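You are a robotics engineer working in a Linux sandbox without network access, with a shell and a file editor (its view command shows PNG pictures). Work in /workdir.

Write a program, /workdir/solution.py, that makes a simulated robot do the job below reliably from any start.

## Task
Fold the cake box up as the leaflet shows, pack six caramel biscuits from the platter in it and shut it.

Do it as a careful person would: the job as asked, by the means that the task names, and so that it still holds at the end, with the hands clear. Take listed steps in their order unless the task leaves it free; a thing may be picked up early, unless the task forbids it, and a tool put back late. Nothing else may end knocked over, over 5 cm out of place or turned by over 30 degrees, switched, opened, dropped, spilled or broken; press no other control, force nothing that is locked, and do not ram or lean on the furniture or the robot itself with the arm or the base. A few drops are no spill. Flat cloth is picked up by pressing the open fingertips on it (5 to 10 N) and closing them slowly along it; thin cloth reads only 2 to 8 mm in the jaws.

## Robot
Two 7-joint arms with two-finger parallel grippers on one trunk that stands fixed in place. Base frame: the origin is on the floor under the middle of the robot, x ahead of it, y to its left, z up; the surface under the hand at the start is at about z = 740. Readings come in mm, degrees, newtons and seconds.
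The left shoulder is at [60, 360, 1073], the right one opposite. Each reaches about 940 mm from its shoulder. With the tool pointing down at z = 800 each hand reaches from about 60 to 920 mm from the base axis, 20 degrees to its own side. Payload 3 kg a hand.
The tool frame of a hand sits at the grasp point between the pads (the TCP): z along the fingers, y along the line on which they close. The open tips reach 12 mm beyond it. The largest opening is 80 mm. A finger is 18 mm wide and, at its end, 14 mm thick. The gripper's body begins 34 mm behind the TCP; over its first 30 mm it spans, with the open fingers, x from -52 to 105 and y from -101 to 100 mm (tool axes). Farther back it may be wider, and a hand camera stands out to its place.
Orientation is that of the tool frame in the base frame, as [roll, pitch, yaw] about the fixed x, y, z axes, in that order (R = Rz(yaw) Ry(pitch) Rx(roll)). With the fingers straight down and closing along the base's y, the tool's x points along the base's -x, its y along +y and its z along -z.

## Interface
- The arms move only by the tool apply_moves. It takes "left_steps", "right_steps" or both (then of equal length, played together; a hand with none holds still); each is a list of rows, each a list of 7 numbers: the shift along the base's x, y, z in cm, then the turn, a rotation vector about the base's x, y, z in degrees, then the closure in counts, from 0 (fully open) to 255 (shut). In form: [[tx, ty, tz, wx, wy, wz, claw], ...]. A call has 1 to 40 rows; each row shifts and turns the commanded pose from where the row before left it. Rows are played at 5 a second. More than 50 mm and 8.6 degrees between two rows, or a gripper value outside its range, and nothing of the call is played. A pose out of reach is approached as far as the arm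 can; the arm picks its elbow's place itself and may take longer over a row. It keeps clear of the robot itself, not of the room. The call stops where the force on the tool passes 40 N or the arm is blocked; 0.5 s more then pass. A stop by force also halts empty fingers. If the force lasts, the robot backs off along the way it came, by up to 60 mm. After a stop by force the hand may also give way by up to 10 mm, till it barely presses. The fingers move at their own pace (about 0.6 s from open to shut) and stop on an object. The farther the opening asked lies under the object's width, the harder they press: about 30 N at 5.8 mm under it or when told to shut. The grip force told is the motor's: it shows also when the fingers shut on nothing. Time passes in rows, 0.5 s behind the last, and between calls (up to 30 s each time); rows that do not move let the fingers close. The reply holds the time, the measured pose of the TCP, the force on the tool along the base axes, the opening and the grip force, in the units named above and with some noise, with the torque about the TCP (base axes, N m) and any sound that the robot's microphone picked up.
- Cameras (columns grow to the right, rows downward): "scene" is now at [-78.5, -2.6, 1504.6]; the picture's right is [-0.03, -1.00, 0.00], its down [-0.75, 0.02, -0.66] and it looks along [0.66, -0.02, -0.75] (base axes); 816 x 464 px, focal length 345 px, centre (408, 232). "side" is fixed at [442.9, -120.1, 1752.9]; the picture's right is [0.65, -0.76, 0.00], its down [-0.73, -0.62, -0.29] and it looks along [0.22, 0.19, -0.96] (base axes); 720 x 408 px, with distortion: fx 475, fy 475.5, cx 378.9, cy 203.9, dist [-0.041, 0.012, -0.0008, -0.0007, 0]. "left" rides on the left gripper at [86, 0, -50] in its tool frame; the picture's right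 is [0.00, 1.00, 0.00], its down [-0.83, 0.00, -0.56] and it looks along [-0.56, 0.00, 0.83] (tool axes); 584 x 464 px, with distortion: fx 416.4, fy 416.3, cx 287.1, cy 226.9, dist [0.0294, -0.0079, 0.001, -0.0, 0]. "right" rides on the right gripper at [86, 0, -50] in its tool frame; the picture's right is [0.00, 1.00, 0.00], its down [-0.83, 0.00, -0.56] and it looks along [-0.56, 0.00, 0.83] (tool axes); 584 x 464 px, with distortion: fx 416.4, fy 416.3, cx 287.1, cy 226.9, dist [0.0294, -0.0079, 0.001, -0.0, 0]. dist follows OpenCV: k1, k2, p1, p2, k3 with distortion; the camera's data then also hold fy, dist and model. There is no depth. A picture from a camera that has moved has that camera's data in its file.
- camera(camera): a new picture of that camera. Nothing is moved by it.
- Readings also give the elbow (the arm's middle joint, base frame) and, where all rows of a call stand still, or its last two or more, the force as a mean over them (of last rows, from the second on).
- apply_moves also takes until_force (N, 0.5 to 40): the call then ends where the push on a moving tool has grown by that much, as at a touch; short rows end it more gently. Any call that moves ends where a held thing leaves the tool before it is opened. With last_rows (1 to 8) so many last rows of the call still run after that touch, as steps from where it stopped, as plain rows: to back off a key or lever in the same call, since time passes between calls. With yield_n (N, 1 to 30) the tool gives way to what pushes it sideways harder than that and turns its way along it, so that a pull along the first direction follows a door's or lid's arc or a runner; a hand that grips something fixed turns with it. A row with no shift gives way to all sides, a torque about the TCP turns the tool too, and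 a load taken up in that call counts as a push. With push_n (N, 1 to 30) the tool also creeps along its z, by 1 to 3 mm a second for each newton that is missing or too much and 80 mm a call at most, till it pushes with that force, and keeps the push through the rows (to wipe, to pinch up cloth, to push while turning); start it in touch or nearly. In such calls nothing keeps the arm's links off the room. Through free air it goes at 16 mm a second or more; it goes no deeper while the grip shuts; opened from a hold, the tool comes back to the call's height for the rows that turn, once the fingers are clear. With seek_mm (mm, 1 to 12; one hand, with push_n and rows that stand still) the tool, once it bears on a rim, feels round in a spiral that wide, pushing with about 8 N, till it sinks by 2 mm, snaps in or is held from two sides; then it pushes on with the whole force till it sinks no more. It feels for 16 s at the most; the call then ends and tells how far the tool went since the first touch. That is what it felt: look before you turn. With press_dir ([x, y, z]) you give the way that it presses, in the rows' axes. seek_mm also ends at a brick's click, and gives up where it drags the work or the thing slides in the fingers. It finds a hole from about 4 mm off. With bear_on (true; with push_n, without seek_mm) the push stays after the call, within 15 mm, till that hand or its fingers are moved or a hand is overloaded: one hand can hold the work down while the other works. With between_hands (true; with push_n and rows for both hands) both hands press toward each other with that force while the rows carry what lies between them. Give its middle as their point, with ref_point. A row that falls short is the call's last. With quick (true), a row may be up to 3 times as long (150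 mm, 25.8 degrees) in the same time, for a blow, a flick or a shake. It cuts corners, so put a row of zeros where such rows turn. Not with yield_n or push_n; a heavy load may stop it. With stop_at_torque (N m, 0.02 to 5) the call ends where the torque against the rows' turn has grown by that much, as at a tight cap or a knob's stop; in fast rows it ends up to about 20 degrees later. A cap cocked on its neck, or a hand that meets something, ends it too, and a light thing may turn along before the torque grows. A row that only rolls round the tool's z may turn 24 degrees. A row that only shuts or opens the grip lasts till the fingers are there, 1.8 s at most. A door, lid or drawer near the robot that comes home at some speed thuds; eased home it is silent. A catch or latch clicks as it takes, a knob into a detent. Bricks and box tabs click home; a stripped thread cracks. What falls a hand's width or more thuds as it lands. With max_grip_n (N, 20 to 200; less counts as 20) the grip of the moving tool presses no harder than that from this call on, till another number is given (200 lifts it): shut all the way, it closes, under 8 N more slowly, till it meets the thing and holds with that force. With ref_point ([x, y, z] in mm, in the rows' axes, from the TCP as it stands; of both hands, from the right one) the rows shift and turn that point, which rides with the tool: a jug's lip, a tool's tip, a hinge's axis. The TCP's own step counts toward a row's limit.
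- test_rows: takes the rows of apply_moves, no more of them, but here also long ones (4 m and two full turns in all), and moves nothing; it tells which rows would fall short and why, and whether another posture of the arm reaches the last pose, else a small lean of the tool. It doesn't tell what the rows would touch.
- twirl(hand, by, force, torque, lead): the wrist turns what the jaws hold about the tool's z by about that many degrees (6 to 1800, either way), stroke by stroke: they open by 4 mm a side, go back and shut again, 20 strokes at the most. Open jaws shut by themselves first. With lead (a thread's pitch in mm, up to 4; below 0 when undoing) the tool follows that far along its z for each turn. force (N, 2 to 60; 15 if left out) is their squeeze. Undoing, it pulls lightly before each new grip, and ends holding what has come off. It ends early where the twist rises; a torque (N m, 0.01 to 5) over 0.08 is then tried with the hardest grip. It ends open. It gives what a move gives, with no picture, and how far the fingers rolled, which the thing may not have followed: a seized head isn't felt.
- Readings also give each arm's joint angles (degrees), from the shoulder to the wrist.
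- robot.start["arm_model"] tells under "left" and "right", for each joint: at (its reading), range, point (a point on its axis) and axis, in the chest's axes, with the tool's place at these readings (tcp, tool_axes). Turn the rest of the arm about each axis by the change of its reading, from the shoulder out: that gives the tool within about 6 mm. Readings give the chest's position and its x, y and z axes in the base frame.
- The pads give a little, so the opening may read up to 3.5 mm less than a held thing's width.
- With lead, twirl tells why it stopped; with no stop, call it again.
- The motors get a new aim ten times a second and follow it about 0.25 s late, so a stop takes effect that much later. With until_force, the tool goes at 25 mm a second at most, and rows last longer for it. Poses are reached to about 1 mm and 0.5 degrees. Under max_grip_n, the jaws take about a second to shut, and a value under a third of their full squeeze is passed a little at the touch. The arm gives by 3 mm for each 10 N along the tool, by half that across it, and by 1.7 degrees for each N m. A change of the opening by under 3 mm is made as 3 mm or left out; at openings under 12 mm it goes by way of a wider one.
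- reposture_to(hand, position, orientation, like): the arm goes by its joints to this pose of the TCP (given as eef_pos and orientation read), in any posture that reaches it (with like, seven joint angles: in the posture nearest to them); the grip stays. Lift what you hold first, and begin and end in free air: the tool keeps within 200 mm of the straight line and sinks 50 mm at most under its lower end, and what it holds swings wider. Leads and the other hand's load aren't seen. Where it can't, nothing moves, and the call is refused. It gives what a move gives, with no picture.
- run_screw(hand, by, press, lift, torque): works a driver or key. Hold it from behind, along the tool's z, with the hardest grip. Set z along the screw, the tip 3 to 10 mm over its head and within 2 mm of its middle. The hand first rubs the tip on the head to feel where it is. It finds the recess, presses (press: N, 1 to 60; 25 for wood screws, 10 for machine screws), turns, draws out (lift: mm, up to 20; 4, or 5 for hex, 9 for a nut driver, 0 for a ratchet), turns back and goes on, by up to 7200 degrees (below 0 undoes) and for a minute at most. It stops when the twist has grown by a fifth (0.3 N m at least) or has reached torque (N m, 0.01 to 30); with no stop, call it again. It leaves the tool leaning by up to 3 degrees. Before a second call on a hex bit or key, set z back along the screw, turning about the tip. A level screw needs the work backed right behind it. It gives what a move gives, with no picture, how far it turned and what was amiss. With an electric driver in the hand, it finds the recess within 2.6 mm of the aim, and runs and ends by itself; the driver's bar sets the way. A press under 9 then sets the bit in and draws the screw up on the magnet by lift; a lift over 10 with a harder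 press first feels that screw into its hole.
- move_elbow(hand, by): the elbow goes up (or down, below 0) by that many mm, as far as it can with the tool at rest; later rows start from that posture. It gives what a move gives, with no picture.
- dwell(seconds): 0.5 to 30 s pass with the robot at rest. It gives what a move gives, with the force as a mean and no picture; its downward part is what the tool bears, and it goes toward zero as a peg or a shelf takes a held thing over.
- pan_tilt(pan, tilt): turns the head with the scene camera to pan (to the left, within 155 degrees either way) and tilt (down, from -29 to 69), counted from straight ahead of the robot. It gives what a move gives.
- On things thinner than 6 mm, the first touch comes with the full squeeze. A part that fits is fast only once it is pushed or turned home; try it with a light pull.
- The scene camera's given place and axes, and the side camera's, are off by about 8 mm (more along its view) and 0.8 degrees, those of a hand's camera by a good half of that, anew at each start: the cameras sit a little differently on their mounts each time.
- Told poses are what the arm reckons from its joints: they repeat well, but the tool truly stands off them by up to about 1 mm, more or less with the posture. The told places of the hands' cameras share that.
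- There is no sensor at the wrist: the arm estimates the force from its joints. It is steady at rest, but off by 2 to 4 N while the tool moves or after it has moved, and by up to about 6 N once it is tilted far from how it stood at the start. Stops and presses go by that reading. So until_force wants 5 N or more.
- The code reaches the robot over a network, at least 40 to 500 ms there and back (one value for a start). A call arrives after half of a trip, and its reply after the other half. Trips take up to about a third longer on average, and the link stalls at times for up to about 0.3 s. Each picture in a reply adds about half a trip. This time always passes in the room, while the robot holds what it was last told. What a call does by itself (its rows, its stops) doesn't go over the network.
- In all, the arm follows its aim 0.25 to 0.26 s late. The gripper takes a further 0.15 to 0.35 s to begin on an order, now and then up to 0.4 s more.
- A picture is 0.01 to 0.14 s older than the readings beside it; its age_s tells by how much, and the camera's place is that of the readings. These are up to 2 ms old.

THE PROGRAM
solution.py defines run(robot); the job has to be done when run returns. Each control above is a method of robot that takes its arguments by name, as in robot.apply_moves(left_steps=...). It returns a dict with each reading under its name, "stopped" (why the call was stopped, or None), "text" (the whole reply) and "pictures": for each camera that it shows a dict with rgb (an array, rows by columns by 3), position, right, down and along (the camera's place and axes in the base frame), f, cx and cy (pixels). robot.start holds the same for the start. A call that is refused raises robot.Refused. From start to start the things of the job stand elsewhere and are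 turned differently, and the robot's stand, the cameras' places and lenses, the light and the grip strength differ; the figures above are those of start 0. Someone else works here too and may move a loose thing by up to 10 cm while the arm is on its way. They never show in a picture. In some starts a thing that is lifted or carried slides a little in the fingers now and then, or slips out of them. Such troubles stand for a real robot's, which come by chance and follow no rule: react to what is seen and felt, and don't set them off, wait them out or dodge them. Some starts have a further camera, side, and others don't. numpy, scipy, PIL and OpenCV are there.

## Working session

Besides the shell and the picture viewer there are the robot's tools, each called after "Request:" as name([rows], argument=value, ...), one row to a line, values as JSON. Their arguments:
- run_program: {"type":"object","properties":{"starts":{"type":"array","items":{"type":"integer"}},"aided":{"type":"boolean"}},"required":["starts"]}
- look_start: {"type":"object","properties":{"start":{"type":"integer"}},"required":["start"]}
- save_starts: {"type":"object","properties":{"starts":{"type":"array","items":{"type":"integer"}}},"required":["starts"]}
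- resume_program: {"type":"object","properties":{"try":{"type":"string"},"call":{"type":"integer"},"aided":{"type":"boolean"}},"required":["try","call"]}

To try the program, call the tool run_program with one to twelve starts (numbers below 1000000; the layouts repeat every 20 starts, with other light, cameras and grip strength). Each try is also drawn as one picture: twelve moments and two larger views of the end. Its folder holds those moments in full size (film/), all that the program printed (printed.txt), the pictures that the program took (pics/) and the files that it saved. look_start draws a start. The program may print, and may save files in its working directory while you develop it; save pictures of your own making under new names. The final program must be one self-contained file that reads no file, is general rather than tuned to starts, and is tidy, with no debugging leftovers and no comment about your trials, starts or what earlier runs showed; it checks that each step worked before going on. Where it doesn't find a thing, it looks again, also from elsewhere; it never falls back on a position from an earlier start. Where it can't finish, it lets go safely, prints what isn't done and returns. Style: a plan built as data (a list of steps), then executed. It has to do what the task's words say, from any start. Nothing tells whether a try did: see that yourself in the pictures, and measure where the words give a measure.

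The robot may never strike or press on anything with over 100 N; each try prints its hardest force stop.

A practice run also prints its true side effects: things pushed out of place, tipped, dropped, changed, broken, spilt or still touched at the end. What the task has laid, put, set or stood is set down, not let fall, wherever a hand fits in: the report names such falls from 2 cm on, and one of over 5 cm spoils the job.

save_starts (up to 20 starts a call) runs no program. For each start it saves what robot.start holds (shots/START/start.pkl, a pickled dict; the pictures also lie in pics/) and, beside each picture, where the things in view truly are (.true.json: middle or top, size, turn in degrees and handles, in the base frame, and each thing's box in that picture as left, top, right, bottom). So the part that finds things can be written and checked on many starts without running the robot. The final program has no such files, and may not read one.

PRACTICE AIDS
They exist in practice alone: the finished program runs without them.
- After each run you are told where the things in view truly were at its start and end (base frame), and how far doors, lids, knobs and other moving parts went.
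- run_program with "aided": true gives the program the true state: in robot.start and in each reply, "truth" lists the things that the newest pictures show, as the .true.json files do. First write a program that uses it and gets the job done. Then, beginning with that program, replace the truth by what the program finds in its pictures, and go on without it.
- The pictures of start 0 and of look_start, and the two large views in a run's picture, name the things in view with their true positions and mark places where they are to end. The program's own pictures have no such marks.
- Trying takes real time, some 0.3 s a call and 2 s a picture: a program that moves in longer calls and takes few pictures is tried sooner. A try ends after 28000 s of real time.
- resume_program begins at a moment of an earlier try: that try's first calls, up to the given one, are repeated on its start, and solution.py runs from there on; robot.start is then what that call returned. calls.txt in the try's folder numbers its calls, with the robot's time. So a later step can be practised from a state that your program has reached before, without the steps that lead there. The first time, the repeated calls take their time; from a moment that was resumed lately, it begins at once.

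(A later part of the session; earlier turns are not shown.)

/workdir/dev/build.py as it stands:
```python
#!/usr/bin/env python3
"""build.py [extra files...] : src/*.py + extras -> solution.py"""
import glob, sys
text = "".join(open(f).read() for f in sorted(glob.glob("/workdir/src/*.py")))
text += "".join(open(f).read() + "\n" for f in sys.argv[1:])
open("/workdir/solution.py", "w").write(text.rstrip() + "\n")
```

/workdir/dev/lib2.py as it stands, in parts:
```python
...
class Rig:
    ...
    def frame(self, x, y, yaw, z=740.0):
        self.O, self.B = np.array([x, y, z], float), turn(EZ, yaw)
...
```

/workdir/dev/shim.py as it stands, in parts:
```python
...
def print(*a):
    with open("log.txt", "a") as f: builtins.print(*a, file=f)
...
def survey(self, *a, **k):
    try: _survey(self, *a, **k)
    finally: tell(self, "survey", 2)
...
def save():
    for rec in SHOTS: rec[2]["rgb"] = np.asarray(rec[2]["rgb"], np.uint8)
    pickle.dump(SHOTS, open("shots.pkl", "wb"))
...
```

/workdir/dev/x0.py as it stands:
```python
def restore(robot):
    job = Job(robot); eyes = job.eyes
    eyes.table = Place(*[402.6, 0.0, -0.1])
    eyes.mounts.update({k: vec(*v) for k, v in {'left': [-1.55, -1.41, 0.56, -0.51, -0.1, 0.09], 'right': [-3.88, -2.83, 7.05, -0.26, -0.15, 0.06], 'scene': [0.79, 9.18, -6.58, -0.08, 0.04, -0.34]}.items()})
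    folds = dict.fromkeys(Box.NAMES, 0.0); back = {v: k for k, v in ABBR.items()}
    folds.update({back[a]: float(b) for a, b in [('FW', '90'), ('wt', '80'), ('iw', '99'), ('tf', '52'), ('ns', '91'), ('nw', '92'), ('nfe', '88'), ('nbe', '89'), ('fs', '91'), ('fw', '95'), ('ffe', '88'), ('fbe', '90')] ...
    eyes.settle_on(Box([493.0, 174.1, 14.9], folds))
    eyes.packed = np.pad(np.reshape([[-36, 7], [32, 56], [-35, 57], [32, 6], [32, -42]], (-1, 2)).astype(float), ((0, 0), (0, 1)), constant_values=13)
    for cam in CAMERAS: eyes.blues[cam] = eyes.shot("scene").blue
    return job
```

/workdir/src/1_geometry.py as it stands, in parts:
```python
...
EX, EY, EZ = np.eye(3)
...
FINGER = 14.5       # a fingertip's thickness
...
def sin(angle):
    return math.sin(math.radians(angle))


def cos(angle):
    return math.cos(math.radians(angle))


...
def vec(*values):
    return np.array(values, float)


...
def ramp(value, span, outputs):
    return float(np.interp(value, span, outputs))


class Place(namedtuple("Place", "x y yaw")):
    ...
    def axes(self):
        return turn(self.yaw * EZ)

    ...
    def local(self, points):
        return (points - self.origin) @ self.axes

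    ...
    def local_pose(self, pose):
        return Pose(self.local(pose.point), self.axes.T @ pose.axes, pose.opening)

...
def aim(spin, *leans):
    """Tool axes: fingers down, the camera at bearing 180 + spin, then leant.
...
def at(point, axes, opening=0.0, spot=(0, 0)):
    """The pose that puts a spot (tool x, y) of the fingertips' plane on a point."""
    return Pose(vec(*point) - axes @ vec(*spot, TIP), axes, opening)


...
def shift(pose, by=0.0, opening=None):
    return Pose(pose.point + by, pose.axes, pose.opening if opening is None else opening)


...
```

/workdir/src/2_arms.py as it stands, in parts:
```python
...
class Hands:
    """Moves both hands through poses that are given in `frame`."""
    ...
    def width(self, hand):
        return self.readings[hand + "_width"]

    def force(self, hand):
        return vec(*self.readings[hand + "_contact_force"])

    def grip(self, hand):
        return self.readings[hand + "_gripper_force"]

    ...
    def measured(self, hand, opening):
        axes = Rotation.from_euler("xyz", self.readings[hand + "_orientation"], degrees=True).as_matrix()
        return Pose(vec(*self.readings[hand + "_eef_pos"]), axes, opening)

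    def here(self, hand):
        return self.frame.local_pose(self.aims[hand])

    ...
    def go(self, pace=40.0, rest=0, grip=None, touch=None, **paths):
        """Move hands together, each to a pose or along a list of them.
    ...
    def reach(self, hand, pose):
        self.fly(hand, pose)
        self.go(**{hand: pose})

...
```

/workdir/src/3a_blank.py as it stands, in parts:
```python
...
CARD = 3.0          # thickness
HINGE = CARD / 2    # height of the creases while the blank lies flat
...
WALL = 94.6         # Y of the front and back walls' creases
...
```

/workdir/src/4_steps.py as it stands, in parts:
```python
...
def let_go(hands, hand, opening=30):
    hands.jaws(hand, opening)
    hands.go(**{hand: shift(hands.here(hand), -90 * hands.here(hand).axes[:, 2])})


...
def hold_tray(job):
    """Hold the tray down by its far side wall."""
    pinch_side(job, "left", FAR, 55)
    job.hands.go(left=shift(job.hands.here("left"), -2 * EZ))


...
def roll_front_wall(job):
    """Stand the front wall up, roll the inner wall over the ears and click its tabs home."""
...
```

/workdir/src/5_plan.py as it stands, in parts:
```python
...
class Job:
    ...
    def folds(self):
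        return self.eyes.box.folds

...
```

View /workdir/v/leaf.png

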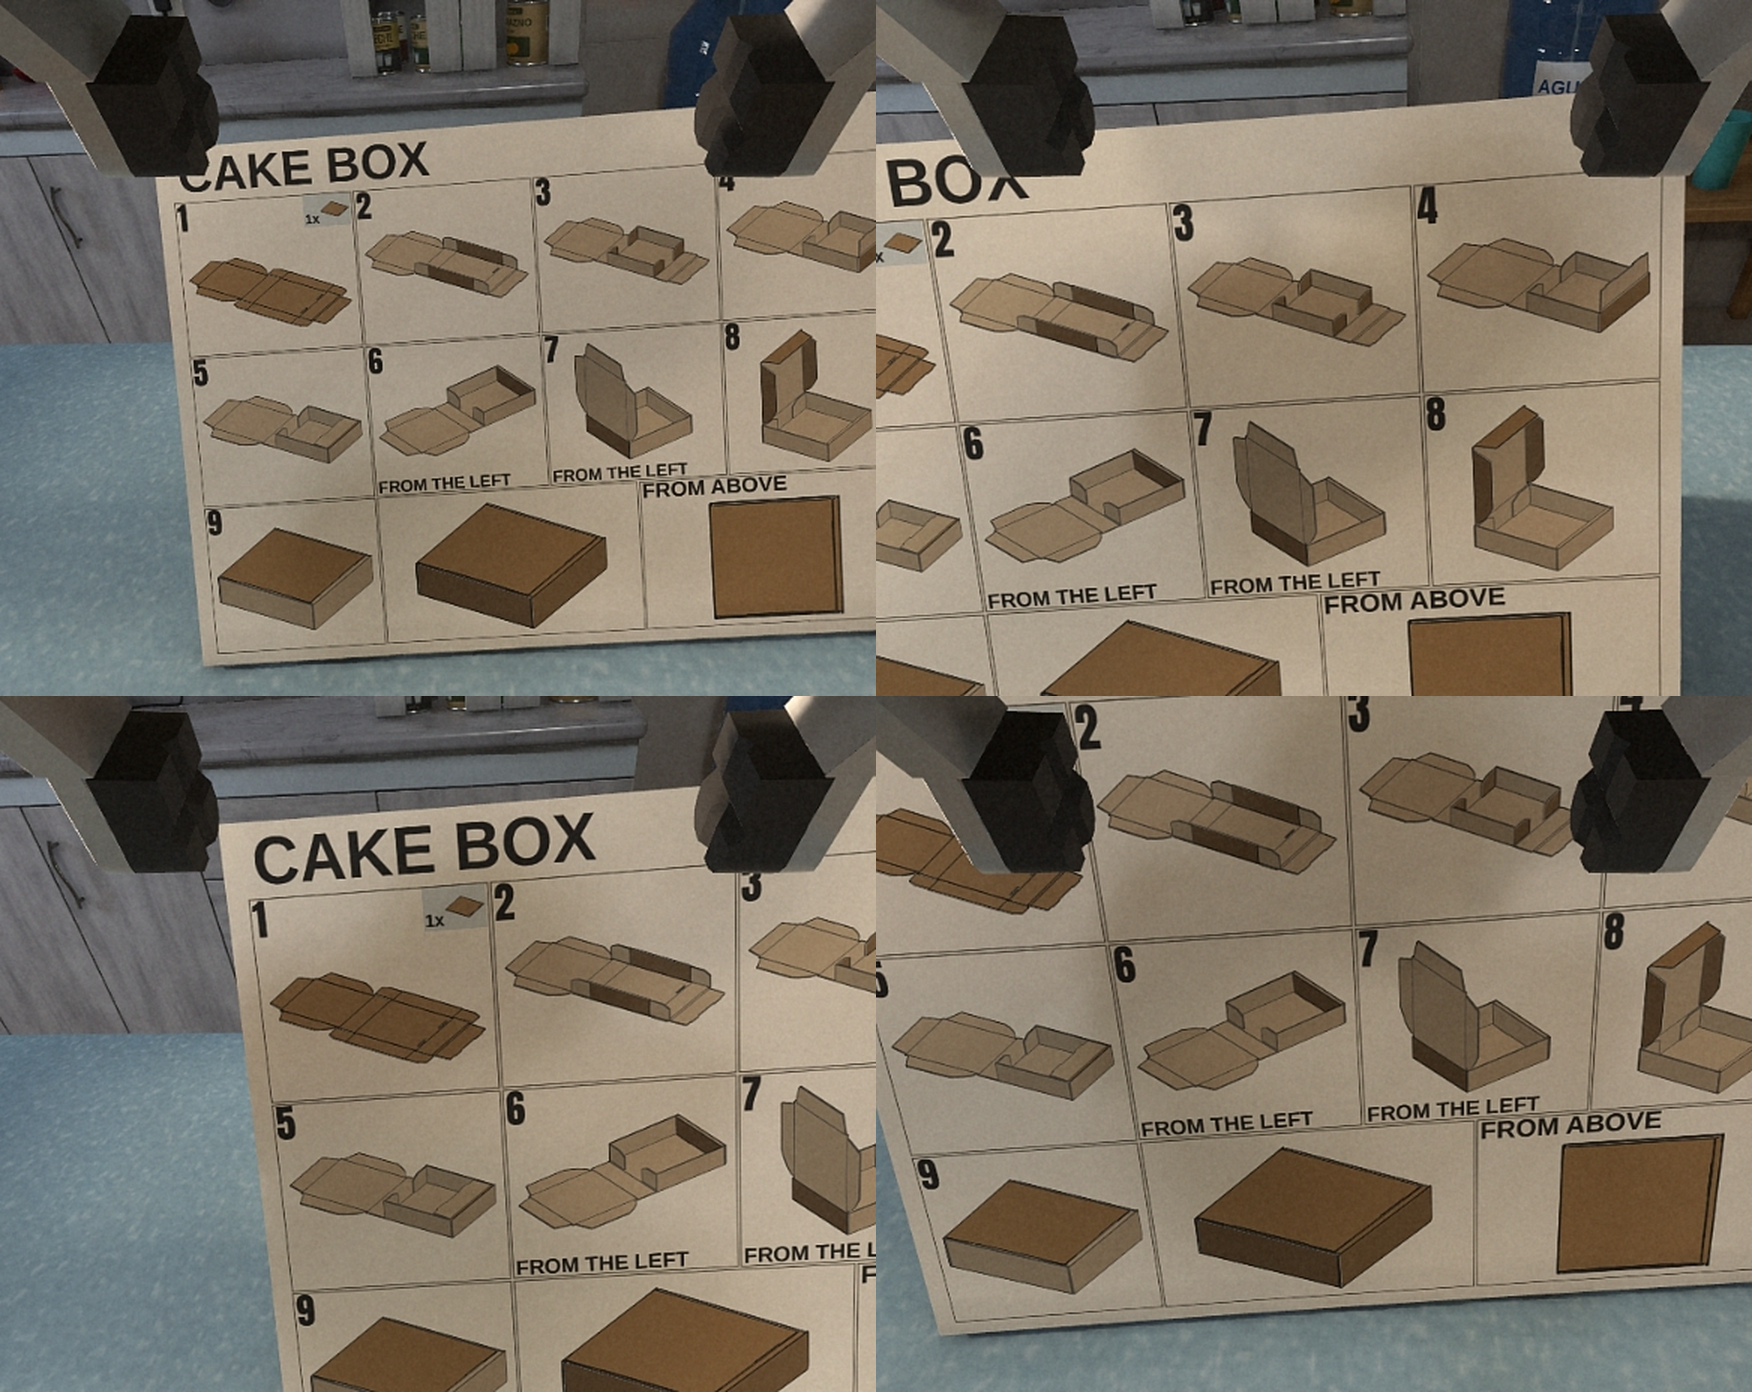

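```bash
cd /workdir && grep -n "heard" runs/062_start116/log.txt | cut -c1-200; awk '/== turn the back ears/,/== crease the back/' runs/062_start116/log.txt | cut -c1-200; ls runs/062_start116; head -3 runs/062_start116/calls.txt; awk '$0 ~ /^ *[0-9]/' runs/062_start116/calls.txt | awk '{print}' | grep -n "" | sed -n '1,3p' >/dev/null; grep -nE "\b(6[3-9][0-9]|7[0-3][0-9])(\.[0-9])? ?s" runs/062_start116/calls.txt | cut -c1-110 | head -70
```

```text
== turn the back ears in (real 390 s)
 survey [555] #55 [518.4 237.1   0.3] err[-1. -1.  0.] 0.96 ns79 nfe88 nbe88 fs77 ffe88 fbe88  
== square the near side (real 453 s)
 survey [574] #58 [517.6 237.6   0.6] err[-1.  0.  1.] 0.97 ns84 nfe88 nbe88 fs76 ffe88 fbe88  
== lift the front wall (real 470 s)
 survey [597] #61 [463.8 236.8   0.6] err[-1.  0.  1.] 0.93 ns84 nfe88 nbe88 fs82 ffe88 fbe89  
 survey [637] #64 [462.1 236.8   0.8] err[-1.  0.  0.] 0.91 FW32 ns84 nfe88 nbe88 fs82 ffe88 fbe89  
== lock the front wall (real 524 s)
lock the front wall: the tabs did not click
 survey [732] #67 [460.3 235.    0.9] err[-2. -1.  0.] 0.83 FW103/90 wt0/75 iw0/104 ns89 nfe88 nbe88 fs90 ffe88 fbe89  
== crease the back wall (real 627 s)
calls.txt
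film
film.png
log.txt
pics
printed.txt
shots.pkl
solution.py
1 5.2 s reposture_to
2 10.2 s reposture_to
3 10.3 s camera
329:329 631.4 s apply_moves
330:330 632.4 s apply_moves
331:331 634.8 s reposture_to
332:332 636.8 s apply_moves
333:333 636.9 s camera
334:334 637.0 s camera
335:335 640.1 s reposture_to
336:336 641.9 s apply_moves
337:337 642.0 s camera
338:338 643.5 s apply_moves
339:339 645.3 s apply_moves
340:340 646.1 s apply_moves
341:341 648.4 s reposture_to
342:342 650.1 s apply_moves
343:343 651.5 s apply_moves
344:344 654.5 s apply_moves
345:345 658.1 s apply_moves
346:346 660.9 s apply_moves
347:347 662.5 s apply_moves
348:348 664.3 s apply_moves
349:349 665.7 s apply_moves
350:350 667.1 s apply_moves
351:351 668.5 s apply_moves
352:352 669.9 s apply_moves
353:353 671.5 s apply_moves
354:354 673.1 s apply_moves
355:355 674.9 s apply_moves
356:356 676.2 s apply_moves
357:357 677.6 s apply_moves
358:358 679.0 s apply_moves
359:359 680.5 s apply_moves
360:360 682.0 s apply_moves
361:361 683.6 s apply_moves
362:362 685.5 s apply_moves
363:363 686.8 s apply_moves
364:364 688.2 s apply_moves
365:365 689.6 s apply_moves
366:366 691.0 s apply_moves
367:367 692.6 s apply_moves
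368:368 694.2 s apply_moves
369:369 696.0 s apply_moves
370:370 697.4 s apply_moves
371:371 698.8 s apply_moves
372:372 700.2 s apply_moves
373:373 701.6 s apply_moves
374:374 703.2 s apply_moves
375:375 705.0 s apply_moves
376:376 706.4 s apply_moves
377:377 708.0 s apply_moves
378:378 709.2 s apply_moves
379:379 710.8 s apply_moves
380:380 712.4 s apply_moves
381:381 717.8 s reposture_to
382:382 720.0 s apply_moves
383:383 722.7 s reposture_to
384:384 724.5 s apply_moves
385:385 727.2 s reposture_to
386:386 731.8 s reposture_to
387:387 731.9 s camera
388:388 732.0 s camera
389:389 735.2 s reposture_to
390:390 737.0 s apply_moves
391:391 737.1 s camera
392:392 738.6 s apply_moves
```

```bash
cd /workdir && for d in runs/06[12]_*; do echo -n "${d: -3}: "; awk '/== lift the front/,/== lock the front/' $d/log.txt | grep survey | tail -1 | sed -E 's/ survey //; s/ +/ /g' | cut -c1-130 | tr -d '\n';  awk '/== lock the front/,/== crease the back/' $d/log.txt | grep survey | tail -1 | sed -E 's/ survey (\[[0-9]+\]) #[0-9]+ \[[^]]*\] err\[[^]]*\]/ -> \1/; s/ +/ /g' | cut -c1-50; done
```

```text
101: [711] #60 [464.6 238.9 -1.6] err[ 0. 0. -1.] 1.00 FW32 ns84 nfe88 nbe89 fs85 ffe88 fbe88  -> [774] 1.00 FW89 wt80 iw99 ns91 nfe88 nbe89 fs9
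102: [622] #64 [462.8 237.7 0.4] err[0. 1. 0.] 0.99 FW32 ns84 nfe88 nbe88 fs84 ffe88 fbe88  -> [674] 0.98 FW89 wt80 iw99 ns91 nfe88 nbe88 fs9
103: [586] #56 [463. 239.3 -2.1] err[-1. -1. -1.] 0.99 FW32 ns84 nfe88 nbe88 fs84 ffe88 fbe89  -> [641] 0.99 FW89 wt80 iw99 ns90 nfe88 nbe88 fs9
104: [667] #64 [466.5 238.3 0.5] err[-1. 0. 1.] 0.99 FW33 ns84 nfe88 nbe88 fs84 ffe88 fbe88  -> [724] 0.99 FW90 wt80 iw99 ns90 nfe88 nbe88 fs9
107: [706] #64 [466.2 236.7 0.7] err[-1. 2. 1.] 0.99 FW32 ns84 nfe88 nbe88 fs85 ffe88 fbe88  -> [765] 0.99 FW89 wt80 iw99 ns90 nfe88 nbe88 fs9
109: [632] #60 [462.8 238.9 -0.7] err[-1. -1. -1.] 0.99 FW32 ns84 nfe88 nbe88 fs85 ffe88 fbe88  -> [688] 1.00 FW89 wt80 iw99 ns90 nfe88 nbe88 fs9
110: [746] #60 [462.5 235.8 0.9] err[0. 1. 0.] 0.95 FW33 ns84 nfe88 nbe88 fs84 ffe88 fbe88  -> [825] 0.98 FW90 wt80/76 iw99/102 ns91 nfe88 nb
119: [730] #60 [462.6 238.5 -0.9] err[-1. 0. 0.] 0.96 FW32 ns83 nfe88 nbe88 fs83 ffe88 fbe89  -> [795] 0.97 FW89 wt80 iw99 ns90 nfe88 nbe88 fs9
100: [691] #60 [464.3 236.9 0.4] err[-1. 0. 0.] 0.97 FW33 ns85 nfe88 nbe88 fs85 ffe88 fbe89  -> [752] 0.96 FW90 wt80 iw99 ns92 nfe88 nbe88 fs9
108: [650] #56 [466.7 239. 0.2] err[1. 1. 0.] 0.98 FW32 ns84 nfe89 nbe88 fs84 ffe88 fbe89  -> [711] 0.96 FW90 wt80 iw99 ns91 nfe89 nbe88 fs9
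111: [686] #72 [461.7 238. 0.3] err[0. 0. 0.] 1.00 FW31 ns84 nfe88 nbe88 fs84 ffe88 fbe88  -> [781] 0.99 FW89 wt80/76 iw99/103 ns90 nfe88 nb
112: [646] #56 [463.8 238.5 -0.4] err[-1. 0. 0.] 0.98 FW32 ns83 nfe88 nbe88 fs84 ffe88 fbe88  -> [718] 0.99 FW90 wt80/74 iw99/104 ns90 nfe88 nb
113: [634] #64 [463.8 236.4 1.7] err[0. 1. 1.] 0.99 FW32 ns83 nfe85/89 nbe88 fs85 ffe86 fbe88  -> [687] 0.99 FW91 wt80 iw99 ns90 nfe85/90 nbe88 
114: [606] #60 [463.1 238. -0.2] err[-1. 0. 0.] 0.99 FW32 ns84 nfe88 nbe88 fs84 ffe88 fbe88  -> [660] 0.99 FW90 wt80 iw99 ns91 nfe88 nbe88 fs9
115: [707] #60 [462.7 238.4 -0. ] err[0. 0. 0.] 1.00 FW33 ns84 nfe88 nbe88 fs83 ffe88 fbe88  -> [770] 1.00 FW90 wt80 iw99 ns91 nfe88 nbe88 fs9
116: [637] #64 [462.1 236.8 0.8] err[-1. 0. 0.] 0.91 FW32 ns84 nfe88 nbe88 fs82 ffe88 fbe89  -> [732] 0.83 FW103/90 wt0/75 iw0/104 ns89 nfe88 
118: [657] #60 [465.8 237.8 0.4] err[1. 1. 0.] 1.00 FW32 ns84 nfe88 nbe88 fs84 ffe88 fbe89  -> [727] 1.00 FW90 wt80/75 iw99/104 ns90 nfe88 nb
```

```bash
cd /workdir && cat dev/state.py | head -40; python3 dev/state.py 062_start116 "survey \[637\]" > dev/x0.py; cut -c1-150 dev/x0.py
cat > dev/x2.py <<'EOF'
_logged2 = Hands.call
WATCH = [False]
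def _angles(self, control, **arguments):
    try: _logged2(self, control, **arguments)
    finally:
        if WATCH[0]:
            r = self.readings; T = {t["name"].replace("cake box ", ""): t for t in r.get("truth") or []}
            p = self.frame.local_pose(self.measured("right", 0))
            print(f"    {r['time']:.0f} R{(p.point + 12 * p.axes[:, 2]).round(1)} lean {math.degrees(math.asin(-p.axes[1, 2])):.0f} F{(self.force('right') @ self.frame.axes).round()} w{self.width('right'):.1f} g{self.grip('right'):.0f} |",
                  *[T[n].get("now") if n in T else "-" for n in ("front wall", "wall top", "inner wall", "left front ear", "right front ear", "left side")],
                  self.frame.local(vec(*T["cake box"]["centre"])) if "cake box" in T else "")
Hands.call = _angles
EOF
cat > dev/x3.py <<'EOF'
def run(robot):
  try:
    job = restore(robot); hands, eyes = job.hands, job.eyes
    eyes.survey()
    WATCH[0] = True
    try: roll_front_wall(job)
    except Trouble as t: print("TROUBLE", t)
    WATCH[0] = False
    eyes.survey({"front wall": 90, "wall top": 80, "inner wall": 99})
  except Exception: print(traceback.format_exc())
  finally: save()
EOF
python3 dev/build.py dev/shim.py dev/x0.py dev/x2.py dev/x3.py
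```

```text
#!/usr/bin/env python3
"""state.py run line-pattern : print code that restores a Job from a run's log (last survey before/at the pattern)"""
import sys, re, glob
log = open(glob.glob(f"/workdir/runs/{sys.argv[1]}*/log.txt")[0]).read().split("\n")
table = [l for l in log if l.startswith("   table")][-1]
end = [i for i, l in enumerate(log) if sys.argv[2] in l][0]
line = [l for l in log[:end + 1] if l.startswith((" survey", " calibrate"))][-1]
nums = lambda s: [float(v) for v in s.split()]
print(f'''def restore(robot):
    job = Job(robot); eyes = job.eyes
    eyes.table = Place(*{nums(re.search(r"\[(.*?)\]", table).group(1))})
    eyes.mounts.update({{k: vec(*v) for k, v in {table[table.index("{"):]}.items()}})
    folds = dict.fromkeys(Box.NAMES, 0.0); back = {{v: k for k, v in ABBR.items()}}
    folds.update({{back[a]: float(b) for a, b in {re.findall(r" ([A-Za-z]+)(-?\d+)", line)}}})
    eyes.settle_on(Box({nums(re.search(r"#\d+ \[(.*?)\]", line).group(1))}, folds))
    eyes.packed = np.pad(np.reshape({(re.search(r"(\[\[.*\]\])", line) or [0, "[]"])[1]}, (-1, 2)).astype(float), ((0, 0), (0, 1)), constant_values=13)
    for cam in CAMERAS: eyes.blues[cam] = eyes.shot("scene").blue
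    return job
''')Traceback (most recent call last):
  File "/workdir/dev/state.py", line 6, in <module>
    end = [i for i, l in enumerate(log) if sys.argv[2] in l][0]
          ~~~~~~~~~~~~~~~~~~~~~~~~~~~~~~~~~~~~~~~~~~~~~~~~~~^^^
IndexError: list index out of range
```

Request:
resume_program(try="062_start116", call=334, aided=true)

```text
start 116: the program ran to its end; ended at 637 s after 0 calls; force stops 0; side effects: none; picture: runs/063_start116/film.png
truly, at the start (base frame, mm): cake box middle [558.0, 196.0, 741.0], turned 19.0 degrees; caramel biscuit middle [629.0, -134.0, 758.0], turned 167.0 degrees; cake box inside top [557.0, 198.0, 743.0], turned 19.0 degrees; caramel biscuit middle [555.0, -54.0, 758.0], turned -73.0 degrees; caramel biscuit middle [707.0, -138.0, 758.0], turned 87.0 degrees; caramel biscuit middle [551.0, -129.0, 758.0], turned -113.0 degrees; caramel biscuit middle [633.0, -58.0, 758.0], turned -153.0 degrees; caramel biscuit middle [711.0, -63.0, 758.0], turned 127.0 degrees; cake box right back ear middle [626.0, 346.0, 741.0], turned to 0.0 degrees (shut 90.0, open 0.0); cake box back wall middle [518.0, 309.0, 741.0], turned to -0.0 degrees (shut 90.0, open 0.0); platter middle [631.0, -96.0, 744.0], turned 87.0 degrees; cake box right side middle [665.0, 234.0, 741.0], turned to 0.0 degrees (shut 90.0, open 0.0); cake box right lid wing middle [578.0, 454.0, 741.0], turned to 0.0 degrees (shut 90.0, open 0.0); cake box lid middle [480.0, 416.0, 741.0], turned to -0.0 degrees (shut 90.0, open 0.0); cake box left front ear middle [490.0, 45.0, 741.0], turned to -0.0 degrees (shut 90.0, open 0.0); cake box left back ear middle [411.0, 270.0, 741.0], turned to 0.0 degrees (shut 90.0, open 0.0)
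truly, at the end (base frame, mm): cake box middle [463.0, 237.0, 741.0], turned 1.0 degrees; caramel biscuit middle [629.0, -134.0, 758.0], turned 167.0 degrees; cake box inside top [463.0, 239.0, 743.0], turned 1.0 degrees; caramel biscuit middle [555.0, -54.0, 758.0], turned -73.0 degrees; caramel biscuit middle [707.0, -138.0, 758.0], turned 87.0 degrees; caramel biscuit middle [551.0, -129.0, 758.0], turned -113.0 degrees; caramel biscuit middle [633.0, -58.0, 758.0], turned -153.0 degrees; caramel biscuit middle [711.0, -63.0, 758.0], turned 127.0 degrees; cake box inner wall middle [465.0, 74.0, 784.0], turned to 1.4 degrees (shut 90.0, open 0.0); cake box wall top middle [465.0, 97.0, 769.0], turned to 1.4 degrees (shut 90.0, open 0.0); cake box left front ear middle [401.0, 144.0, 769.0], turned to 88.3 degrees (shut 90.0, open 0.0); cake box right front ear middle [529.0, 145.0, 770.0], turned to 87.0 degrees (shut 90.0, open 0.0); cake box front wall middle [465.0, 121.0, 754.0], turned to 30.9 degrees (shut 90.0, open 0.0); cake box lid middle [461.0, 470.0, 743.0], turned to -1.8 degrees (shut 90.0, open 0.0); cake box lid flap middle [459.0, 580.0, 743.0], turned to 0.3 degrees (shut 90.0, open 0.0); cake box right lid wing middle [565.0, 475.0, 743.0], turned to 1.1 degrees (shut 90.0, open 0.0)
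truly, parts that move: cake box right back ear turns from 90 (shut) to 0 (open) degrees: 0 at the start, -2.4 to 147.9 on the way, 87.2 at the end; cake box back wall turns from 90 (shut) to 0 (open) degrees: -0 at the start, -0 to 17.4 on the way, 1.7 at the end; cake box right side turns from 90 (shut) to 0 (open) degrees: 0 at the start, 0 to 135.6 on the way, 81.1 at the end; cake box right lid wing turns from 90 (shut) to 0 (open) degrees: 0 at the start, 0 to 1.4 on the way, 1.1 at the end; cake box lid turns from 90 (shut) to 0 (open) degrees: -0 at the start, -1.9 to -0 on the way, -1.8 at the end; cake box left front ear turns from 90 (shut) to 0 (open) degrees: -0 at the start, -10.1 to 150.7 on the way, 88.3 at the end; cake box left back ear turns from 90 (shut) to 0 (open) degrees: 0 at the start, -10.1 to 151.5 on the way, 88.9 at the end; cake box left side turns from 90 (shut) to 0 (open) degrees: 0 at the start, 0 to 139.4 on the way, 83 at the end
```

```bash
cd /workdir && cut -c1-150 runs/063*/log.txt
```

```text
Traceback (most recent call last):
  File "solution.py", line 1517, in run
    job = restore(robot); hands, eyes = job.hands, job.eyes
          ^^^^^^^
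NameError: name 'restore' is not defined
```

```bash
cd /workdir && python3 dev/state.py 062_start116 "survey [637]" > dev/x0.py && python3 dev/build.py dev/shim.py dev/x0.py dev/x2.py dev/x3.py
```

```text
(no output)
```

Request:
resume_program(try="062_start116", call=334, aided=true)

```text
start 116: the program ran to its end; ended at 701 s after 43 calls; force stops 0; side effects: none; picture: runs/064_start116/film.png
truly, at the start (base frame, mm): cake box middle [558.0, 196.0, 741.0], turned 19.0 degrees; caramel biscuit middle [629.0, -134.0, 758.0], turned 167.0 degrees; cake box inside top [557.0, 198.0, 743.0], turned 19.0 degrees; caramel biscuit middle [555.0, -54.0, 758.0], turned -73.0 degrees; caramel biscuit middle [707.0, -138.0, 758.0], turned 87.0 degrees; caramel biscuit middle [551.0, -129.0, 758.0], turned -113.0 degrees; caramel biscuit middle [633.0, -58.0, 758.0], turned -153.0 degrees; caramel biscuit middle [711.0, -63.0, 758.0], turned 127.0 degrees; cake box right back ear middle [626.0, 346.0, 741.0], turned to 0.0 degrees (shut 90.0, open 0.0); cake box back wall middle [518.0, 309.0, 741.0], turned to -0.0 degrees (shut 90.0, open 0.0); platter middle [631.0, -96.0, 744.0], turned 87.0 degrees; cake box right side middle [665.0, 234.0, 741.0], turned to 0.0 degrees (shut 90.0, open 0.0); cake box right lid wing middle [578.0, 454.0, 741.0], turned to 0.0 degrees (shut 90.0, open 0.0); cake box lid middle [480.0, 416.0, 741.0], turned to -0.0 degrees (shut 90.0, open 0.0); cake box left front ear middle [490.0, 45.0, 741.0], turned to -0.0 degrees (shut 90.0, open 0.0); cake box left back ear middle [411.0, 270.0, 741.0], turned to 0.0 degrees (shut 90.0, open 0.0)
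truly, at the end (base frame, mm): cake box middle [462.0, 237.0, 741.0], turned 1.0 degrees; caramel biscuit middle [629.0, -134.0, 758.0], turned 167.0 degrees; cake box inside top [462.0, 238.0, 743.0], turned 1.0 degrees; caramel biscuit middle [555.0, -54.0, 758.0], turned -73.0 degrees; caramel biscuit middle [707.0, -138.0, 758.0], turned 87.0 degrees; caramel biscuit middle [551.0, -129.0, 758.0], turned -113.0 degrees; caramel biscuit middle [633.0, -58.0, 758.0], turned -153.0 degrees; caramel biscuit middle [711.0, -63.0, 758.0], turned 127.0 degrees; cake box wall top middle [464.0, 145.0, 791.0], turned to 75.0 degrees (shut 90.0, open 0.0); cake box front wall middle [464.0, 142.0, 766.0], turned to 89.6 degrees (shut 90.0, open 0.0); cake box inner wall middle [463.0, 149.0, 768.0], turned to 103.9 degrees (shut 90.0, open 0.0); cake box left front ear middle [403.0, 145.0, 766.0], turned to 89.6 degrees (shut 90.0, open 0.0); cake box right front ear middle [524.0, 146.0, 766.0], turned to 89.6 degrees (shut 90.0, open 0.0); cake box lid middle [459.0, 470.0, 743.0], turned to -1.9 degrees (shut 90.0, open 0.0); cake box lid flap middle [458.0, 579.0, 743.0], turned to 0.3 degrees (shut 90.0, open 0.0); cake box right lid wing middle [563.0, 475.0, 743.0], turned to 1.0 degrees (shut 90.0, open 0.0)
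truly, parts that move: cake box right back ear turns from 90 (shut) to 0 (open) degrees: 0 at the start, 0 to 87.2 on the way, 87.1 at the end; cake box back wall turns from 90 (shut) to 0 (open) degrees: -0 at the start, -0 to 1.7 on the way, 1.7 at the end; cake box right side turns from 90 (shut) to 0 (open) degrees: 0 at the start, 0 to 90.2 on the way, 90 at the end; cake box right lid wing turns from 90 (shut) to 0 (open) degrees: 0 at the start, 0 to 1.1 on the way, 1 at the end; cake box lid turns from 90 (shut) to 0 (open) degrees: -0 at the start, -1.9 to -0 on the way, -1.9 at the end; cake box left front ear turns from 90 (shut) to 0 (open) degrees: -0 at the start, -0 to 97.9 on the way, 89.6 at the end; cake box left back ear turns from 90 (shut) to 0 (open) degrees: 0 at the start, 0 to 88.9 on the way, 88.7 at the end; cake box inner wall turns from 90 (shut) to 0 (open) degrees: 1.4 at the start, 1.3 to 114.9 on the way, 103.9 at the end
```

```bash
cd /workdir; sed -E 's/ +/ /g' runs/064*/log.txt | cut -c1-150
```

```text
 survey [637] #3 [462.2 236.9 0.8] err[-1. 0. 0.] 0.96 FW32 ns84 nfe88 nbe88 fs82 ffe88 fbe89 
 641 R[ -1.2 -145. 207.8] lean -0 F[-1. 0. 0.] w79.8 g0 | 30.9 1.4 1.4 88.3 87.0 - [0.8 0.1 1. ]
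 642 R[ -1.2 -144.8 207.7] lean -0 F[-1. 0. 0.] w79.8 g0 | 30.9 1.4 1.4 88.3 87.0 - [0.8 0.1 1. ]
 644 R[ -1.4 -145.1 207.8] lean -0 F[-2. 0. 0.] w79.8 g0 | - - 1.4 - 87.0 83.0 [0.8 0.1 1. ]
 646 R[ -1.2 -144.9 207.7] lean -0 F[-2. 1. 1.] w79.8 g0 | - 1.3 1.4 - 87.0 - [-0.2 0.1 2. ]
 647 R[ -1.3 -145. 207.8] lean -0 F[-2. 1. 1.] w79.8 g0 | - 1.3 1.4 - 87.0 - [-0.2 0.1 2. ]
 649 R[ -10. -227.7 153.7] lean -25 F[-1. 1. 2.] w79.8 g0 | - 1.3 1.4 - 87.0 - [0.8 0.1 2. ]
 651 R[ -10.3 -227.5 154. ] lean -25 F[-1. 1. 2.] w36.5 g0 | - 1.3 1.3 - 87.0 - [0.8 0.1 2. ]
 652 R[ -9.4 -227.9 23. ] lean -25 F[-2. 1. 2.] w36.5 g0 | 30.6 1.3 1.3 88.3 87.0 - [0.8 0.1 2. ]
 655 R[ -10.7 -125.7 79.7] lean -25 F[-1. -2. 2.] w36.3 g0 | 85.7 5.2 4.1 88.8 89.4 - [-0.2 0.1 2. ]
 659 R[ -9.5 -83.5 54.8] lean -1 F[-2. 0. 8.] w36.3 g0 | 90.6 76.3 12.3 97.9 92.5 - [0.8 1.1 1. ]
 662 R[ -9.6 -83.1 17. ] lean -1 F[0. 3. 5.] w36.7 g2 | 90.5 97.7 51.2 92.0 91.2 - [-0.2 1.1 1. ]
 663 R[-10.1 -84.5 15.2] lean 10 F[-1. 3. 4.] w29.8 g0 | 90.4 97.8 58.6 91.0 90.0 - [0.8 0.1 1. ]
 665 R[ -8.6 -90.4 16. ] lean 9 F[-2. -5. 11.] w10.8 g42 | 90.5 70.1 110.0 90.0 90.0 - [0.8 2.1 1. ]
 666 R[ -8.7 -89.7 15.6] lean 4 F[-1. -1. 9.] w9.3 g42 | 90.5 69.8 110.3 90.0 90.0 - [0.8 2.1 1. ]
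 668 R[ -9.1 -89.6 15.5] lean -0 F[-1. 1. 12.] w8.7 g42 | 90.1 67.5 112.5 89.7 89.7 - [0.8 2.1 1. ]
 669 R[ -9.2 -89.7 15.3] lean -4 F[1. 2. 7.] w9.5 g42 | 90.1 66.3 113.6 89.7 89.7 - [0.8 1.1 1. ]
 671 R[ -9.3 -89.3 15.4] lean -8 F[1. 3. 8.] w10.8 g41 | 90.2 64.9 114.9 89.7 89.7 - [0.8 0.1 2. ]
 672 R[ -9.4 -91.1 14.5] lean -0 F[0. 2. 6.] w8.9 g42 | 89.7 77.8 102.6 89.6 89.6 - [0.8 0.1 1. ]
 [674] apply R[-10. -86. 13.] F[-1. 2. 1.] w30.0 ['heard: click, click']
 674 R[-10.2 -86.5 12.8] lean 10 F[-1. 2. 1.] w30.0 g0 | 89.5 79.1 99.9 89.6 89.6 - [0.8 1.1 1. ]
 676 R[ -9.4 -90.2 12.3] lean 9 F[-1. -2. 4.] w10.8 g42 | 90.5 78.8 101.6 90.0 89.9 - [0.8 2.1 1. ]
 677 R[ -9.4 -90.7 12.5] lean 4 F[-1. -2. 2.] w9.3 g42 | 90.5 78.0 102.5 89.9 89.9 - [0.8 1.1 2. ]
 678 R[-10.3 -90.3 12.1] lean 0 F[-3. 0. 3.] w8.9 g42 | 89.8 76.1 104.3 89.6 89.6 - [-0.2 1.1 2. ]
 680 R[ -9.8 -90.6 12.1] lean -4 F[0. 0. 1.] w9.5 g42 | 89.7 75.2 105.1 89.6 89.6 - [0.8 0.1 2. ]
 681 R[-10. -90.2 12.6] lean -9 F[-1. 4. 4.] w11.0 g43 | 89.7 74.1 106.2 89.6 89.6 - [-0.2 0.1 2. ]
 683 R[ -9.7 -91.6 12. ] lean -0 F[0. 2. 1.] w8.9 g43 | 89.8 75.2 105.1 89.6 89.6 - [-0.2 -0.9 1. ]
 684 R[ -9.8 -91.6 12.1] lean -0 F[-1. 2. 1.] w30.0 g0 | 89.6 75.0 103.9 89.6 89.6 - [-0.2 0.1 2. ]
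 686 R[ -10. -151.1 102. ] lean -1 F[-1. 2. 1.] w30.0 g0 | 89.6 75.0 103.9 89.6 89.6 - [0.8 0.1 2. ]
 688 R[ -9.8 -150.9 101.6] lean -0 F[-1. 1. 1.] w30.0 g0 | 89.6 75.0 103.9 89.6 89.6 - [-0.2 0.1 1. ]
 689 R[ -10.4 -150.8 101.6] lean -0 F[-1. 1. 2.] w30.0 g0 | 89.6 75.0 103.9 89.6 89.6 - [-0.2 0.1 1. ]
 survey [701] #6 [461.3 236.3 0.8] err[-1. -1. 0.] 0.96 FW89 wt80/75 iw99/104 ns90 nfe88 nbe88 fs91 ffe88 fbe89 
```

```bash
cd /workdir && cat > dev/x3.py <<'EOF'
import inspect
def variant(job):
    hands, x, opening = job.hands, -10, 36
    outer_face = (0, opening / 2 + FINGER)
    def rising(angle):
        axes = aim(0, -25 * EY)
        along, outside = vec(0, -cos(angle), sin(angle)), vec(0, -sin(angle), -cos(angle))
        edge = vec(x, -WALL, HINGE) + 104 * along + CARD / 2 * outside
        return at(edge + 12 * (axes[:, 2] if angle < 65 else -along), axes, opening, outer_face)
    def rolling(angle):
        axes = aim(0, -ramp(angle, [20, 90], [25, 0]) * EY)
        along, outside = vec(0, sin(angle), cos(angle)), vec(0, -cos(angle), sin(angle))
        point = vec(x, -WALL, 50.3) + 43 * along + outside * (CARD / 2 + max(0, FINGER * (axes[:, 1] @ outside)))
        return at(point, axes, opening, outer_face)
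    def astride(y, z, lean, width):
        return at((x, y, z), aim(0, lean * EY), width)
    hold_tray(job)
    hands.reach("right", shift(rising(job.folds["front wall"] - 5), -15 * EY))
    hands.go(rest=2, right=[rising(angle) for angle in np.linspace(job.folds["front wall"] - 5, 90, 10)])
    hands.go(rest=2, right=[rolling(angle) for angle in np.linspace(0, 90, 13)])
    WATCH[0] = True
    hands.go(pace=5, rest=2, right=[astride(-83.5, 30, 0, opening), astride(-85, 15, 0, opening)])
    for y, z, lean, w in MOVES:
        hands.go(pace=5, rest=4, right=astride(y, z, lean, w))
    hands.go(right=[shift(hands.here("right"), 50 * EZ), shift(hands.here("right"), vec(0, -60, 90))])
    WATCH[0] = False
    let_go(hands, "left")
def run(robot):
  try:
    job = restore(robot); hands, eyes = job.hands, job.eyes
    eyes.survey()
    try: variant(job)
    except Trouble as t: print("TROUBLE", t)
    WATCH[0] = False
    eyes.survey({"front wall": 90, "wall top": 80, "inner wall": 99})
  except Exception: print(traceback.format_exc())
  finally: save()
EOF
echo 'MOVES = [(-88, 15, 0, 24), (-90.5, 15, 0, 0), (-90.5, 15, 0, 13), (-90.5, 10, 0, 13), (-90.5, 7, 0, 13), (-90.5, 4, 0, 13), (-90.5, 1, 0, 13), (-90.5, 1, 0, 0), (-90.5, 1, 0, 13), (-90.5, 8, 0, 13), (-90.5, 12, 0, 30)]' > dev/x4.py
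python3 dev/build.py dev/shim.py dev/x0.py dev/x2.py dev/x3.py dev/x4.py
```

```text
(no output)
```

Request:
resume_program(try="062_start116", call=334, aided=true)

```text
start 116: the program ran to its end; ended at 697 s after 39 calls; force stops 0; side effects: none; picture: runs/065_start116/film.png
truly, at the start (base frame, mm): cake box middle [558.0, 196.0, 741.0], turned 19.0 degrees; caramel biscuit middle [629.0, -134.0, 758.0], turned 167.0 degrees; cake box inside top [557.0, 198.0, 743.0], turned 19.0 degrees; caramel biscuit middle [555.0, -54.0, 758.0], turned -73.0 degrees; caramel biscuit middle [707.0, -138.0, 758.0], turned 87.0 degrees; caramel biscuit middle [551.0, -129.0, 758.0], turned -113.0 degrees; caramel biscuit middle [633.0, -58.0, 758.0], turned -153.0 degrees; caramel biscuit middle [711.0, -63.0, 758.0], turned 127.0 degrees; cake box right back ear middle [626.0, 346.0, 741.0], turned to 0.0 degrees (shut 90.0, open 0.0); cake box back wall middle [518.0, 309.0, 741.0], turned to -0.0 degrees (shut 90.0, open 0.0); platter middle [631.0, -96.0, 744.0], turned 87.0 degrees; cake box right side middle [665.0, 234.0, 741.0], turned to 0.0 degrees (shut 90.0, open 0.0); cake box right lid wing middle [578.0, 454.0, 741.0], turned to 0.0 degrees (shut 90.0, open 0.0); cake box lid middle [480.0, 416.0, 741.0], turned to -0.0 degrees (shut 90.0, open 0.0); cake box left front ear middle [490.0, 45.0, 741.0], turned to -0.0 degrees (shut 90.0, open 0.0); cake box left back ear middle [411.0, 270.0, 741.0], turned to 0.0 degrees (shut 90.0, open 0.0)
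truly, at the end (base frame, mm): cake box middle [462.0, 237.0, 741.0], turned 1.0 degrees; caramel biscuit middle [629.0, -134.0, 758.0], turned 167.0 degrees; cake box inside top [462.0, 239.0, 743.0], turned 1.0 degrees; caramel biscuit middle [555.0, -54.0, 758.0], turned -73.0 degrees; caramel biscuit middle [707.0, -138.0, 758.0], turned 87.0 degrees; caramel biscuit middle [551.0, -129.0, 758.0], turned -113.0 degrees; caramel biscuit middle [633.0, -58.0, 758.0], turned -153.0 degrees; caramel biscuit middle [711.0, -63.0, 758.0], turned 127.0 degrees; cake box wall top middle [463.0, 146.0, 791.0], turned to 85.0 degrees (shut 90.0, open 0.0); cake box front wall middle [463.0, 142.0, 766.0], turned to 89.4 degrees (shut 90.0, open 0.0); cake box inner wall middle [463.0, 149.0, 767.0], turned to 94.1 degrees (shut 90.0, open 0.0); cake box left front ear middle [403.0, 145.0, 767.0], turned to 89.6 degrees (shut 90.0, open 0.0); cake box right front ear middle [524.0, 147.0, 766.0], turned to 89.6 degrees (shut 90.0, open 0.0); cake box lid middle [459.0, 470.0, 742.0], turned to -1.9 degrees (shut 90.0, open 0.0); cake box lid flap middle [457.0, 580.0, 742.0], turned to 0.3 degrees (shut 90.0, open 0.0); cake box right lid wing middle [563.0, 475.0, 743.0], turned to 1.1 degrees (shut 90.0, open 0.0)
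truly, parts that move: cake box right back ear turns from 90 (shut) to 0 (open) degrees: 0 at the start, 0 to 87.2 on the way, 87.1 at the end; cake box back wall turns from 90 (shut) to 0 (open) degrees: -0 at the start, -0 to 1.7 on the way, 1.6 at the end; cake box right side turns from 90 (shut) to 0 (open) degrees: 0 at the start, 0 to 90.2 on the way, 89.8 at the end; cake box right lid wing turns from 90 (shut) to 0 (open) degrees: 0 at the start, 0 to 1.1 on the way, 1.1 at the end; cake box lid turns from 90 (shut) to 0 (open) degrees: -0 at the start, -1.9 to -0 on the way, -1.9 at the end; cake box left front ear turns from 90 (shut) to 0 (open) degrees: -0 at the start, -0 to 97.9 on the way, 89.6 at the end; cake box left back ear turns from 90 (shut) to 0 (open) degrees: 0 at the start, 0 to 88.9 on the way, 88.7 at the end; cake box inner wall turns from 90 (shut) to 0 (open) degrees: 1.4 at the start, 1.3 to 105.6 on the way, 94.1 at the end
```

```bash
cd /workdir && sed -E 's/ +/ /g; s/ - \[.*//' runs/065*/log.txt | cut -c1-150
```

```text
 survey [637] #3 [462.2 236.9 0.8] err[-1. 0. 0.] 0.97 FW32 ns84 nfe88 nbe88 fs82 ffe88 fbe89 
 662 R[ -9.4 -83.4 17.3] lean -0 F[-1. 3. 6.] w36.7 g1 | 90.5 97.5 51.9 91.9 91.1
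 663 R[ -9.5 -86.2 15.9] lean -0 F[0. 5. 4.] w23.9 g2 | 88.7 97.0 62.0 89.6 89.5
 665 R[ -9. -91.3 17.8] lean 0 F[-3. -2. 10.] w8.9 g42 | 90.2 74.7 105.6 89.7 89.7
 667 R[ -9.2 -91.5 17.9] lean 0 F[-2. 3. 1.] w12.9 g0 | 89.6 76.9 102.1 89.6 89.6
 668 R[ -9.7 -90.6 9.7] lean 0 F[-1. 2. 2.] w12.9 g0 | 89.6 77.4 101.5 89.6 89.6
 [670] apply R[ -9. -90. 8.] F[-2. 0. 5.] w12.9 ['heard: click, click']
 670 R[ -9.5 -90.4 7.6] lean 0 F[-2. 0. 5.] w12.9 g0 | 89.5 80.9 98.2 89.6 89.6
 672 R[ -9.5 -89.9 7.5] lean -0 F[-2. -0. 9.] w12.9 g0 | 89.8 80.9 98.2 89.9 89.6
 673 R[ -9.3 -89.2 7.5] lean -0 F[-5. -3. 15.] w13.3 g2 | 90.4 81.0 98.1 90.7 89.9
 675 R[ -9.2 -90.2 7.3] lean -0 F[-4. -5. 16.] w8.9 g42 | 89.7 84.8 95.8 89.6 89.6
 677 R[ -9.2 -89.1 6.9] lean -0 F[-3. -2. 14.] w12.9 g0 | 90.5 84.9 94.2 90.8 90.1
 678 R[ -9.5 -90.5 7.6] lean 0 F[-1. 0. 2.] w12.9 g0 | 89.4 85.0 94.1 89.6 89.6
 680 R[ -9.8 -90.5 10.7] lean 0 F[-1. 1. 1.] w30.0 g0 | 89.4 85.0 94.1 89.6 89.6
 682 R[ -10. -150.5 102. ] lean -0 F[-1. 2. 1.] w30.0 g0 | 89.4 85.0 94.1 89.6 89.6
 survey [697] #6 [461.1 236.3 1. ] err[-1. -1. 0.] 0.94 FW89 wt80/85 iw99/94 ns90 nfe88 nbe88 fs91 ffe88 fbe89 
```

```bash
cd /workdir && echo 'MOVES = [(-88, 15, 0, 24), (-90.5, 15, 0, 0), (-90.5, 15, 0, 13), (-90.5, 8, 0, 13), (-90.5, 8, 0, 0), (-90.5, 2, 0, 0), (-90.5, 2, 0, 13), (-90.5, 2, 0, 0), (-90.5, 2, 0, 13), (-90.5, 10, 0, 13), (-90.5, 10, 0, 0), (-90.5, 2, 0, 0), (-90.5, 2, 0, 13), (-90.5, 12, 0, 30)]' > dev/x4.py
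python3 dev/build.py dev/shim.py dev/x0.py dev/x2.py dev/x3.py dev/x4.py
```

```text
(no output)
```

Request:
resume_program(try="062_start116", call=334, aided=true)

```text
start 116: the program ran to its end; ended at 677 s after 27 calls; force stops 0; side effects: none; picture: runs/066_start116/film.png
truly, at the start (base frame, mm): cake box middle [558.0, 196.0, 741.0], turned 19.0 degrees; caramel biscuit middle [629.0, -134.0, 758.0], turned 167.0 degrees; cake box inside top [557.0, 198.0, 743.0], turned 19.0 degrees; caramel biscuit middle [555.0, -54.0, 758.0], turned -73.0 degrees; caramel biscuit middle [707.0, -138.0, 758.0], turned 87.0 degrees; caramel biscuit middle [551.0, -129.0, 758.0], turned -113.0 degrees; caramel biscuit middle [633.0, -58.0, 758.0], turned -153.0 degrees; caramel biscuit middle [711.0, -63.0, 758.0], turned 127.0 degrees; cake box right back ear middle [626.0, 346.0, 741.0], turned to 0.0 degrees (shut 90.0, open 0.0); cake box back wall middle [518.0, 309.0, 741.0], turned to -0.0 degrees (shut 90.0, open 0.0); platter middle [631.0, -96.0, 744.0], turned 87.0 degrees; cake box right side middle [665.0, 234.0, 741.0], turned to 0.0 degrees (shut 90.0, open 0.0); cake box right lid wing middle [578.0, 454.0, 741.0], turned to 0.0 degrees (shut 90.0, open 0.0); cake box lid middle [480.0, 416.0, 741.0], turned to -0.0 degrees (shut 90.0, open 0.0); cake box left front ear middle [490.0, 45.0, 741.0], turned to -0.0 degrees (shut 90.0, open 0.0); cake box left back ear middle [411.0, 270.0, 741.0], turned to 0.0 degrees (shut 90.0, open 0.0)
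truly, at the end (base frame, mm): cake box middle [-57.0, 331.0, 76.0], turned -146.0 degrees; caramel biscuit middle [629.0, -134.0, 758.0], turned 167.0 degrees; cake box inside top [-57.0, 332.0, 74.0], turned -146.0 degrees; caramel biscuit middle [555.0, -54.0, 758.0], turned -73.0 degrees; caramel biscuit middle [707.0, -138.0, 758.0], turned 87.0 degrees; caramel biscuit middle [551.0, -129.0, 758.0], turned -113.0 degrees; caramel biscuit middle [633.0, -58.0, 758.0], turned -153.0 degrees; caramel biscuit middle [711.0, -63.0, 758.0], turned 127.0 degrees; platter middle [631.0, -96.0, 744.0], turned 87.0 degrees
truly, parts that move: cake box right back ear turns from 90 (shut) to 0 (open) degrees: 0 at the start, 0 to 87.2 on the way, 87.1 at the end; cake box back wall turns from 90 (shut) to 0 (open) degrees: -0 at the start, -0 to 7.7 on the way, 2.1 at the end; cake box right side turns from 90 (shut) to 0 (open) degrees: 0 at the start, 0 to 90.3 on the way, 48 at the end; cake box right lid wing turns from 90 (shut) to 0 (open) degrees: 0 at the start, 0 to 1.4 on the way, 1.4 at the end; cake box lid turns from 90 (shut) to 0 (open) degrees: -0 at the start, -1.8 to -0 on the way, -1.8 at the end; cake box left front ear turns from 90 (shut) to 0 (open) degrees: -0 at the start, -0 to 98.1 on the way, 89.9 at the end; cake box left back ear turns from 90 (shut) to 0 (open) degrees: 0 at the start, 0 to 88.9 on the way, 88.6 at the end; cake box inner wall turns from 90 (shut) to 0 (open) degrees: 1.4 at the start, 1.3 to 59.8 on the way, 21.8 at the end
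```

```bash
cd /workdir && sed -E 's/ +/ /g; s/ - \[.*//' runs/066*/log.txt | cut -c1-150
```

```text
 survey [637] #3 [462.2 236.9 0.8] err[-1. 0. 0.] 0.96 FW32 ns84 nfe88 nbe88 fs82 ffe88 fbe89 
 662 R[ -9.9 -82.9 17.5] lean -0 F[-0. 3. 6.] w36.7 g1 | 90.5 97.6 51.1 92.1 91.9
 [664] apply R[-10. -85. 16.] F[-1. 2. 2.] w24.1 ['stopped in row 5 (right hand): the held thing left the tool; the commanded pose is now the measured
 664 R[-10.3 -85. 16.2] lean -1 F[-1. 2. 2.] w24.1 g2 | 90.0 97.2 59.8 90.3 89.8
TROUBLE a move was stopped: stopped in row 5 (right hand): the held thing left the tool; the commanded pose is now the measured one
 [665] apply R[-10. -86. 114.] F[-2. 2. 1.] w23.6 ['right hand out of reach, approached as far as the arm can: row 3 (row 3: the arm would meet the ot
the right hand has to wait: the right hand fell short by 39 mm
 [671] apply L[ 3. 265. 208.] F[2. 0. 1.] w80.0 ['heard: thud, thud']
 survey [677] #6 [462.2 236.9 0.8] err[519. -94. 147.] 0.05 FW32 ns84 nfe88 nbe88 fs82 ffe88 fbe89 
Traceback (most recent call last):
 File "solution.py", line 1560, in run
 eyes.survey({"front wall": 90, "wall top": 80, "inner wall": 99})
 ~~~~~~~~~~~^^^^^^^^^^^^^^^^^^^^^^^^^^^^^^^^^^^^^^^^^^^^^^^^^^^^^^
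 File "solution.py", line 1475, in survey
 try: _survey(self, *a, **k)
 ~~~~~~~^^^^^^^^^^^^^^^
 File "solution.py", line 832, in survey
 raise Trouble("the box is not where it was left")
<run_path>.Trouble: the box is not where it was left
```

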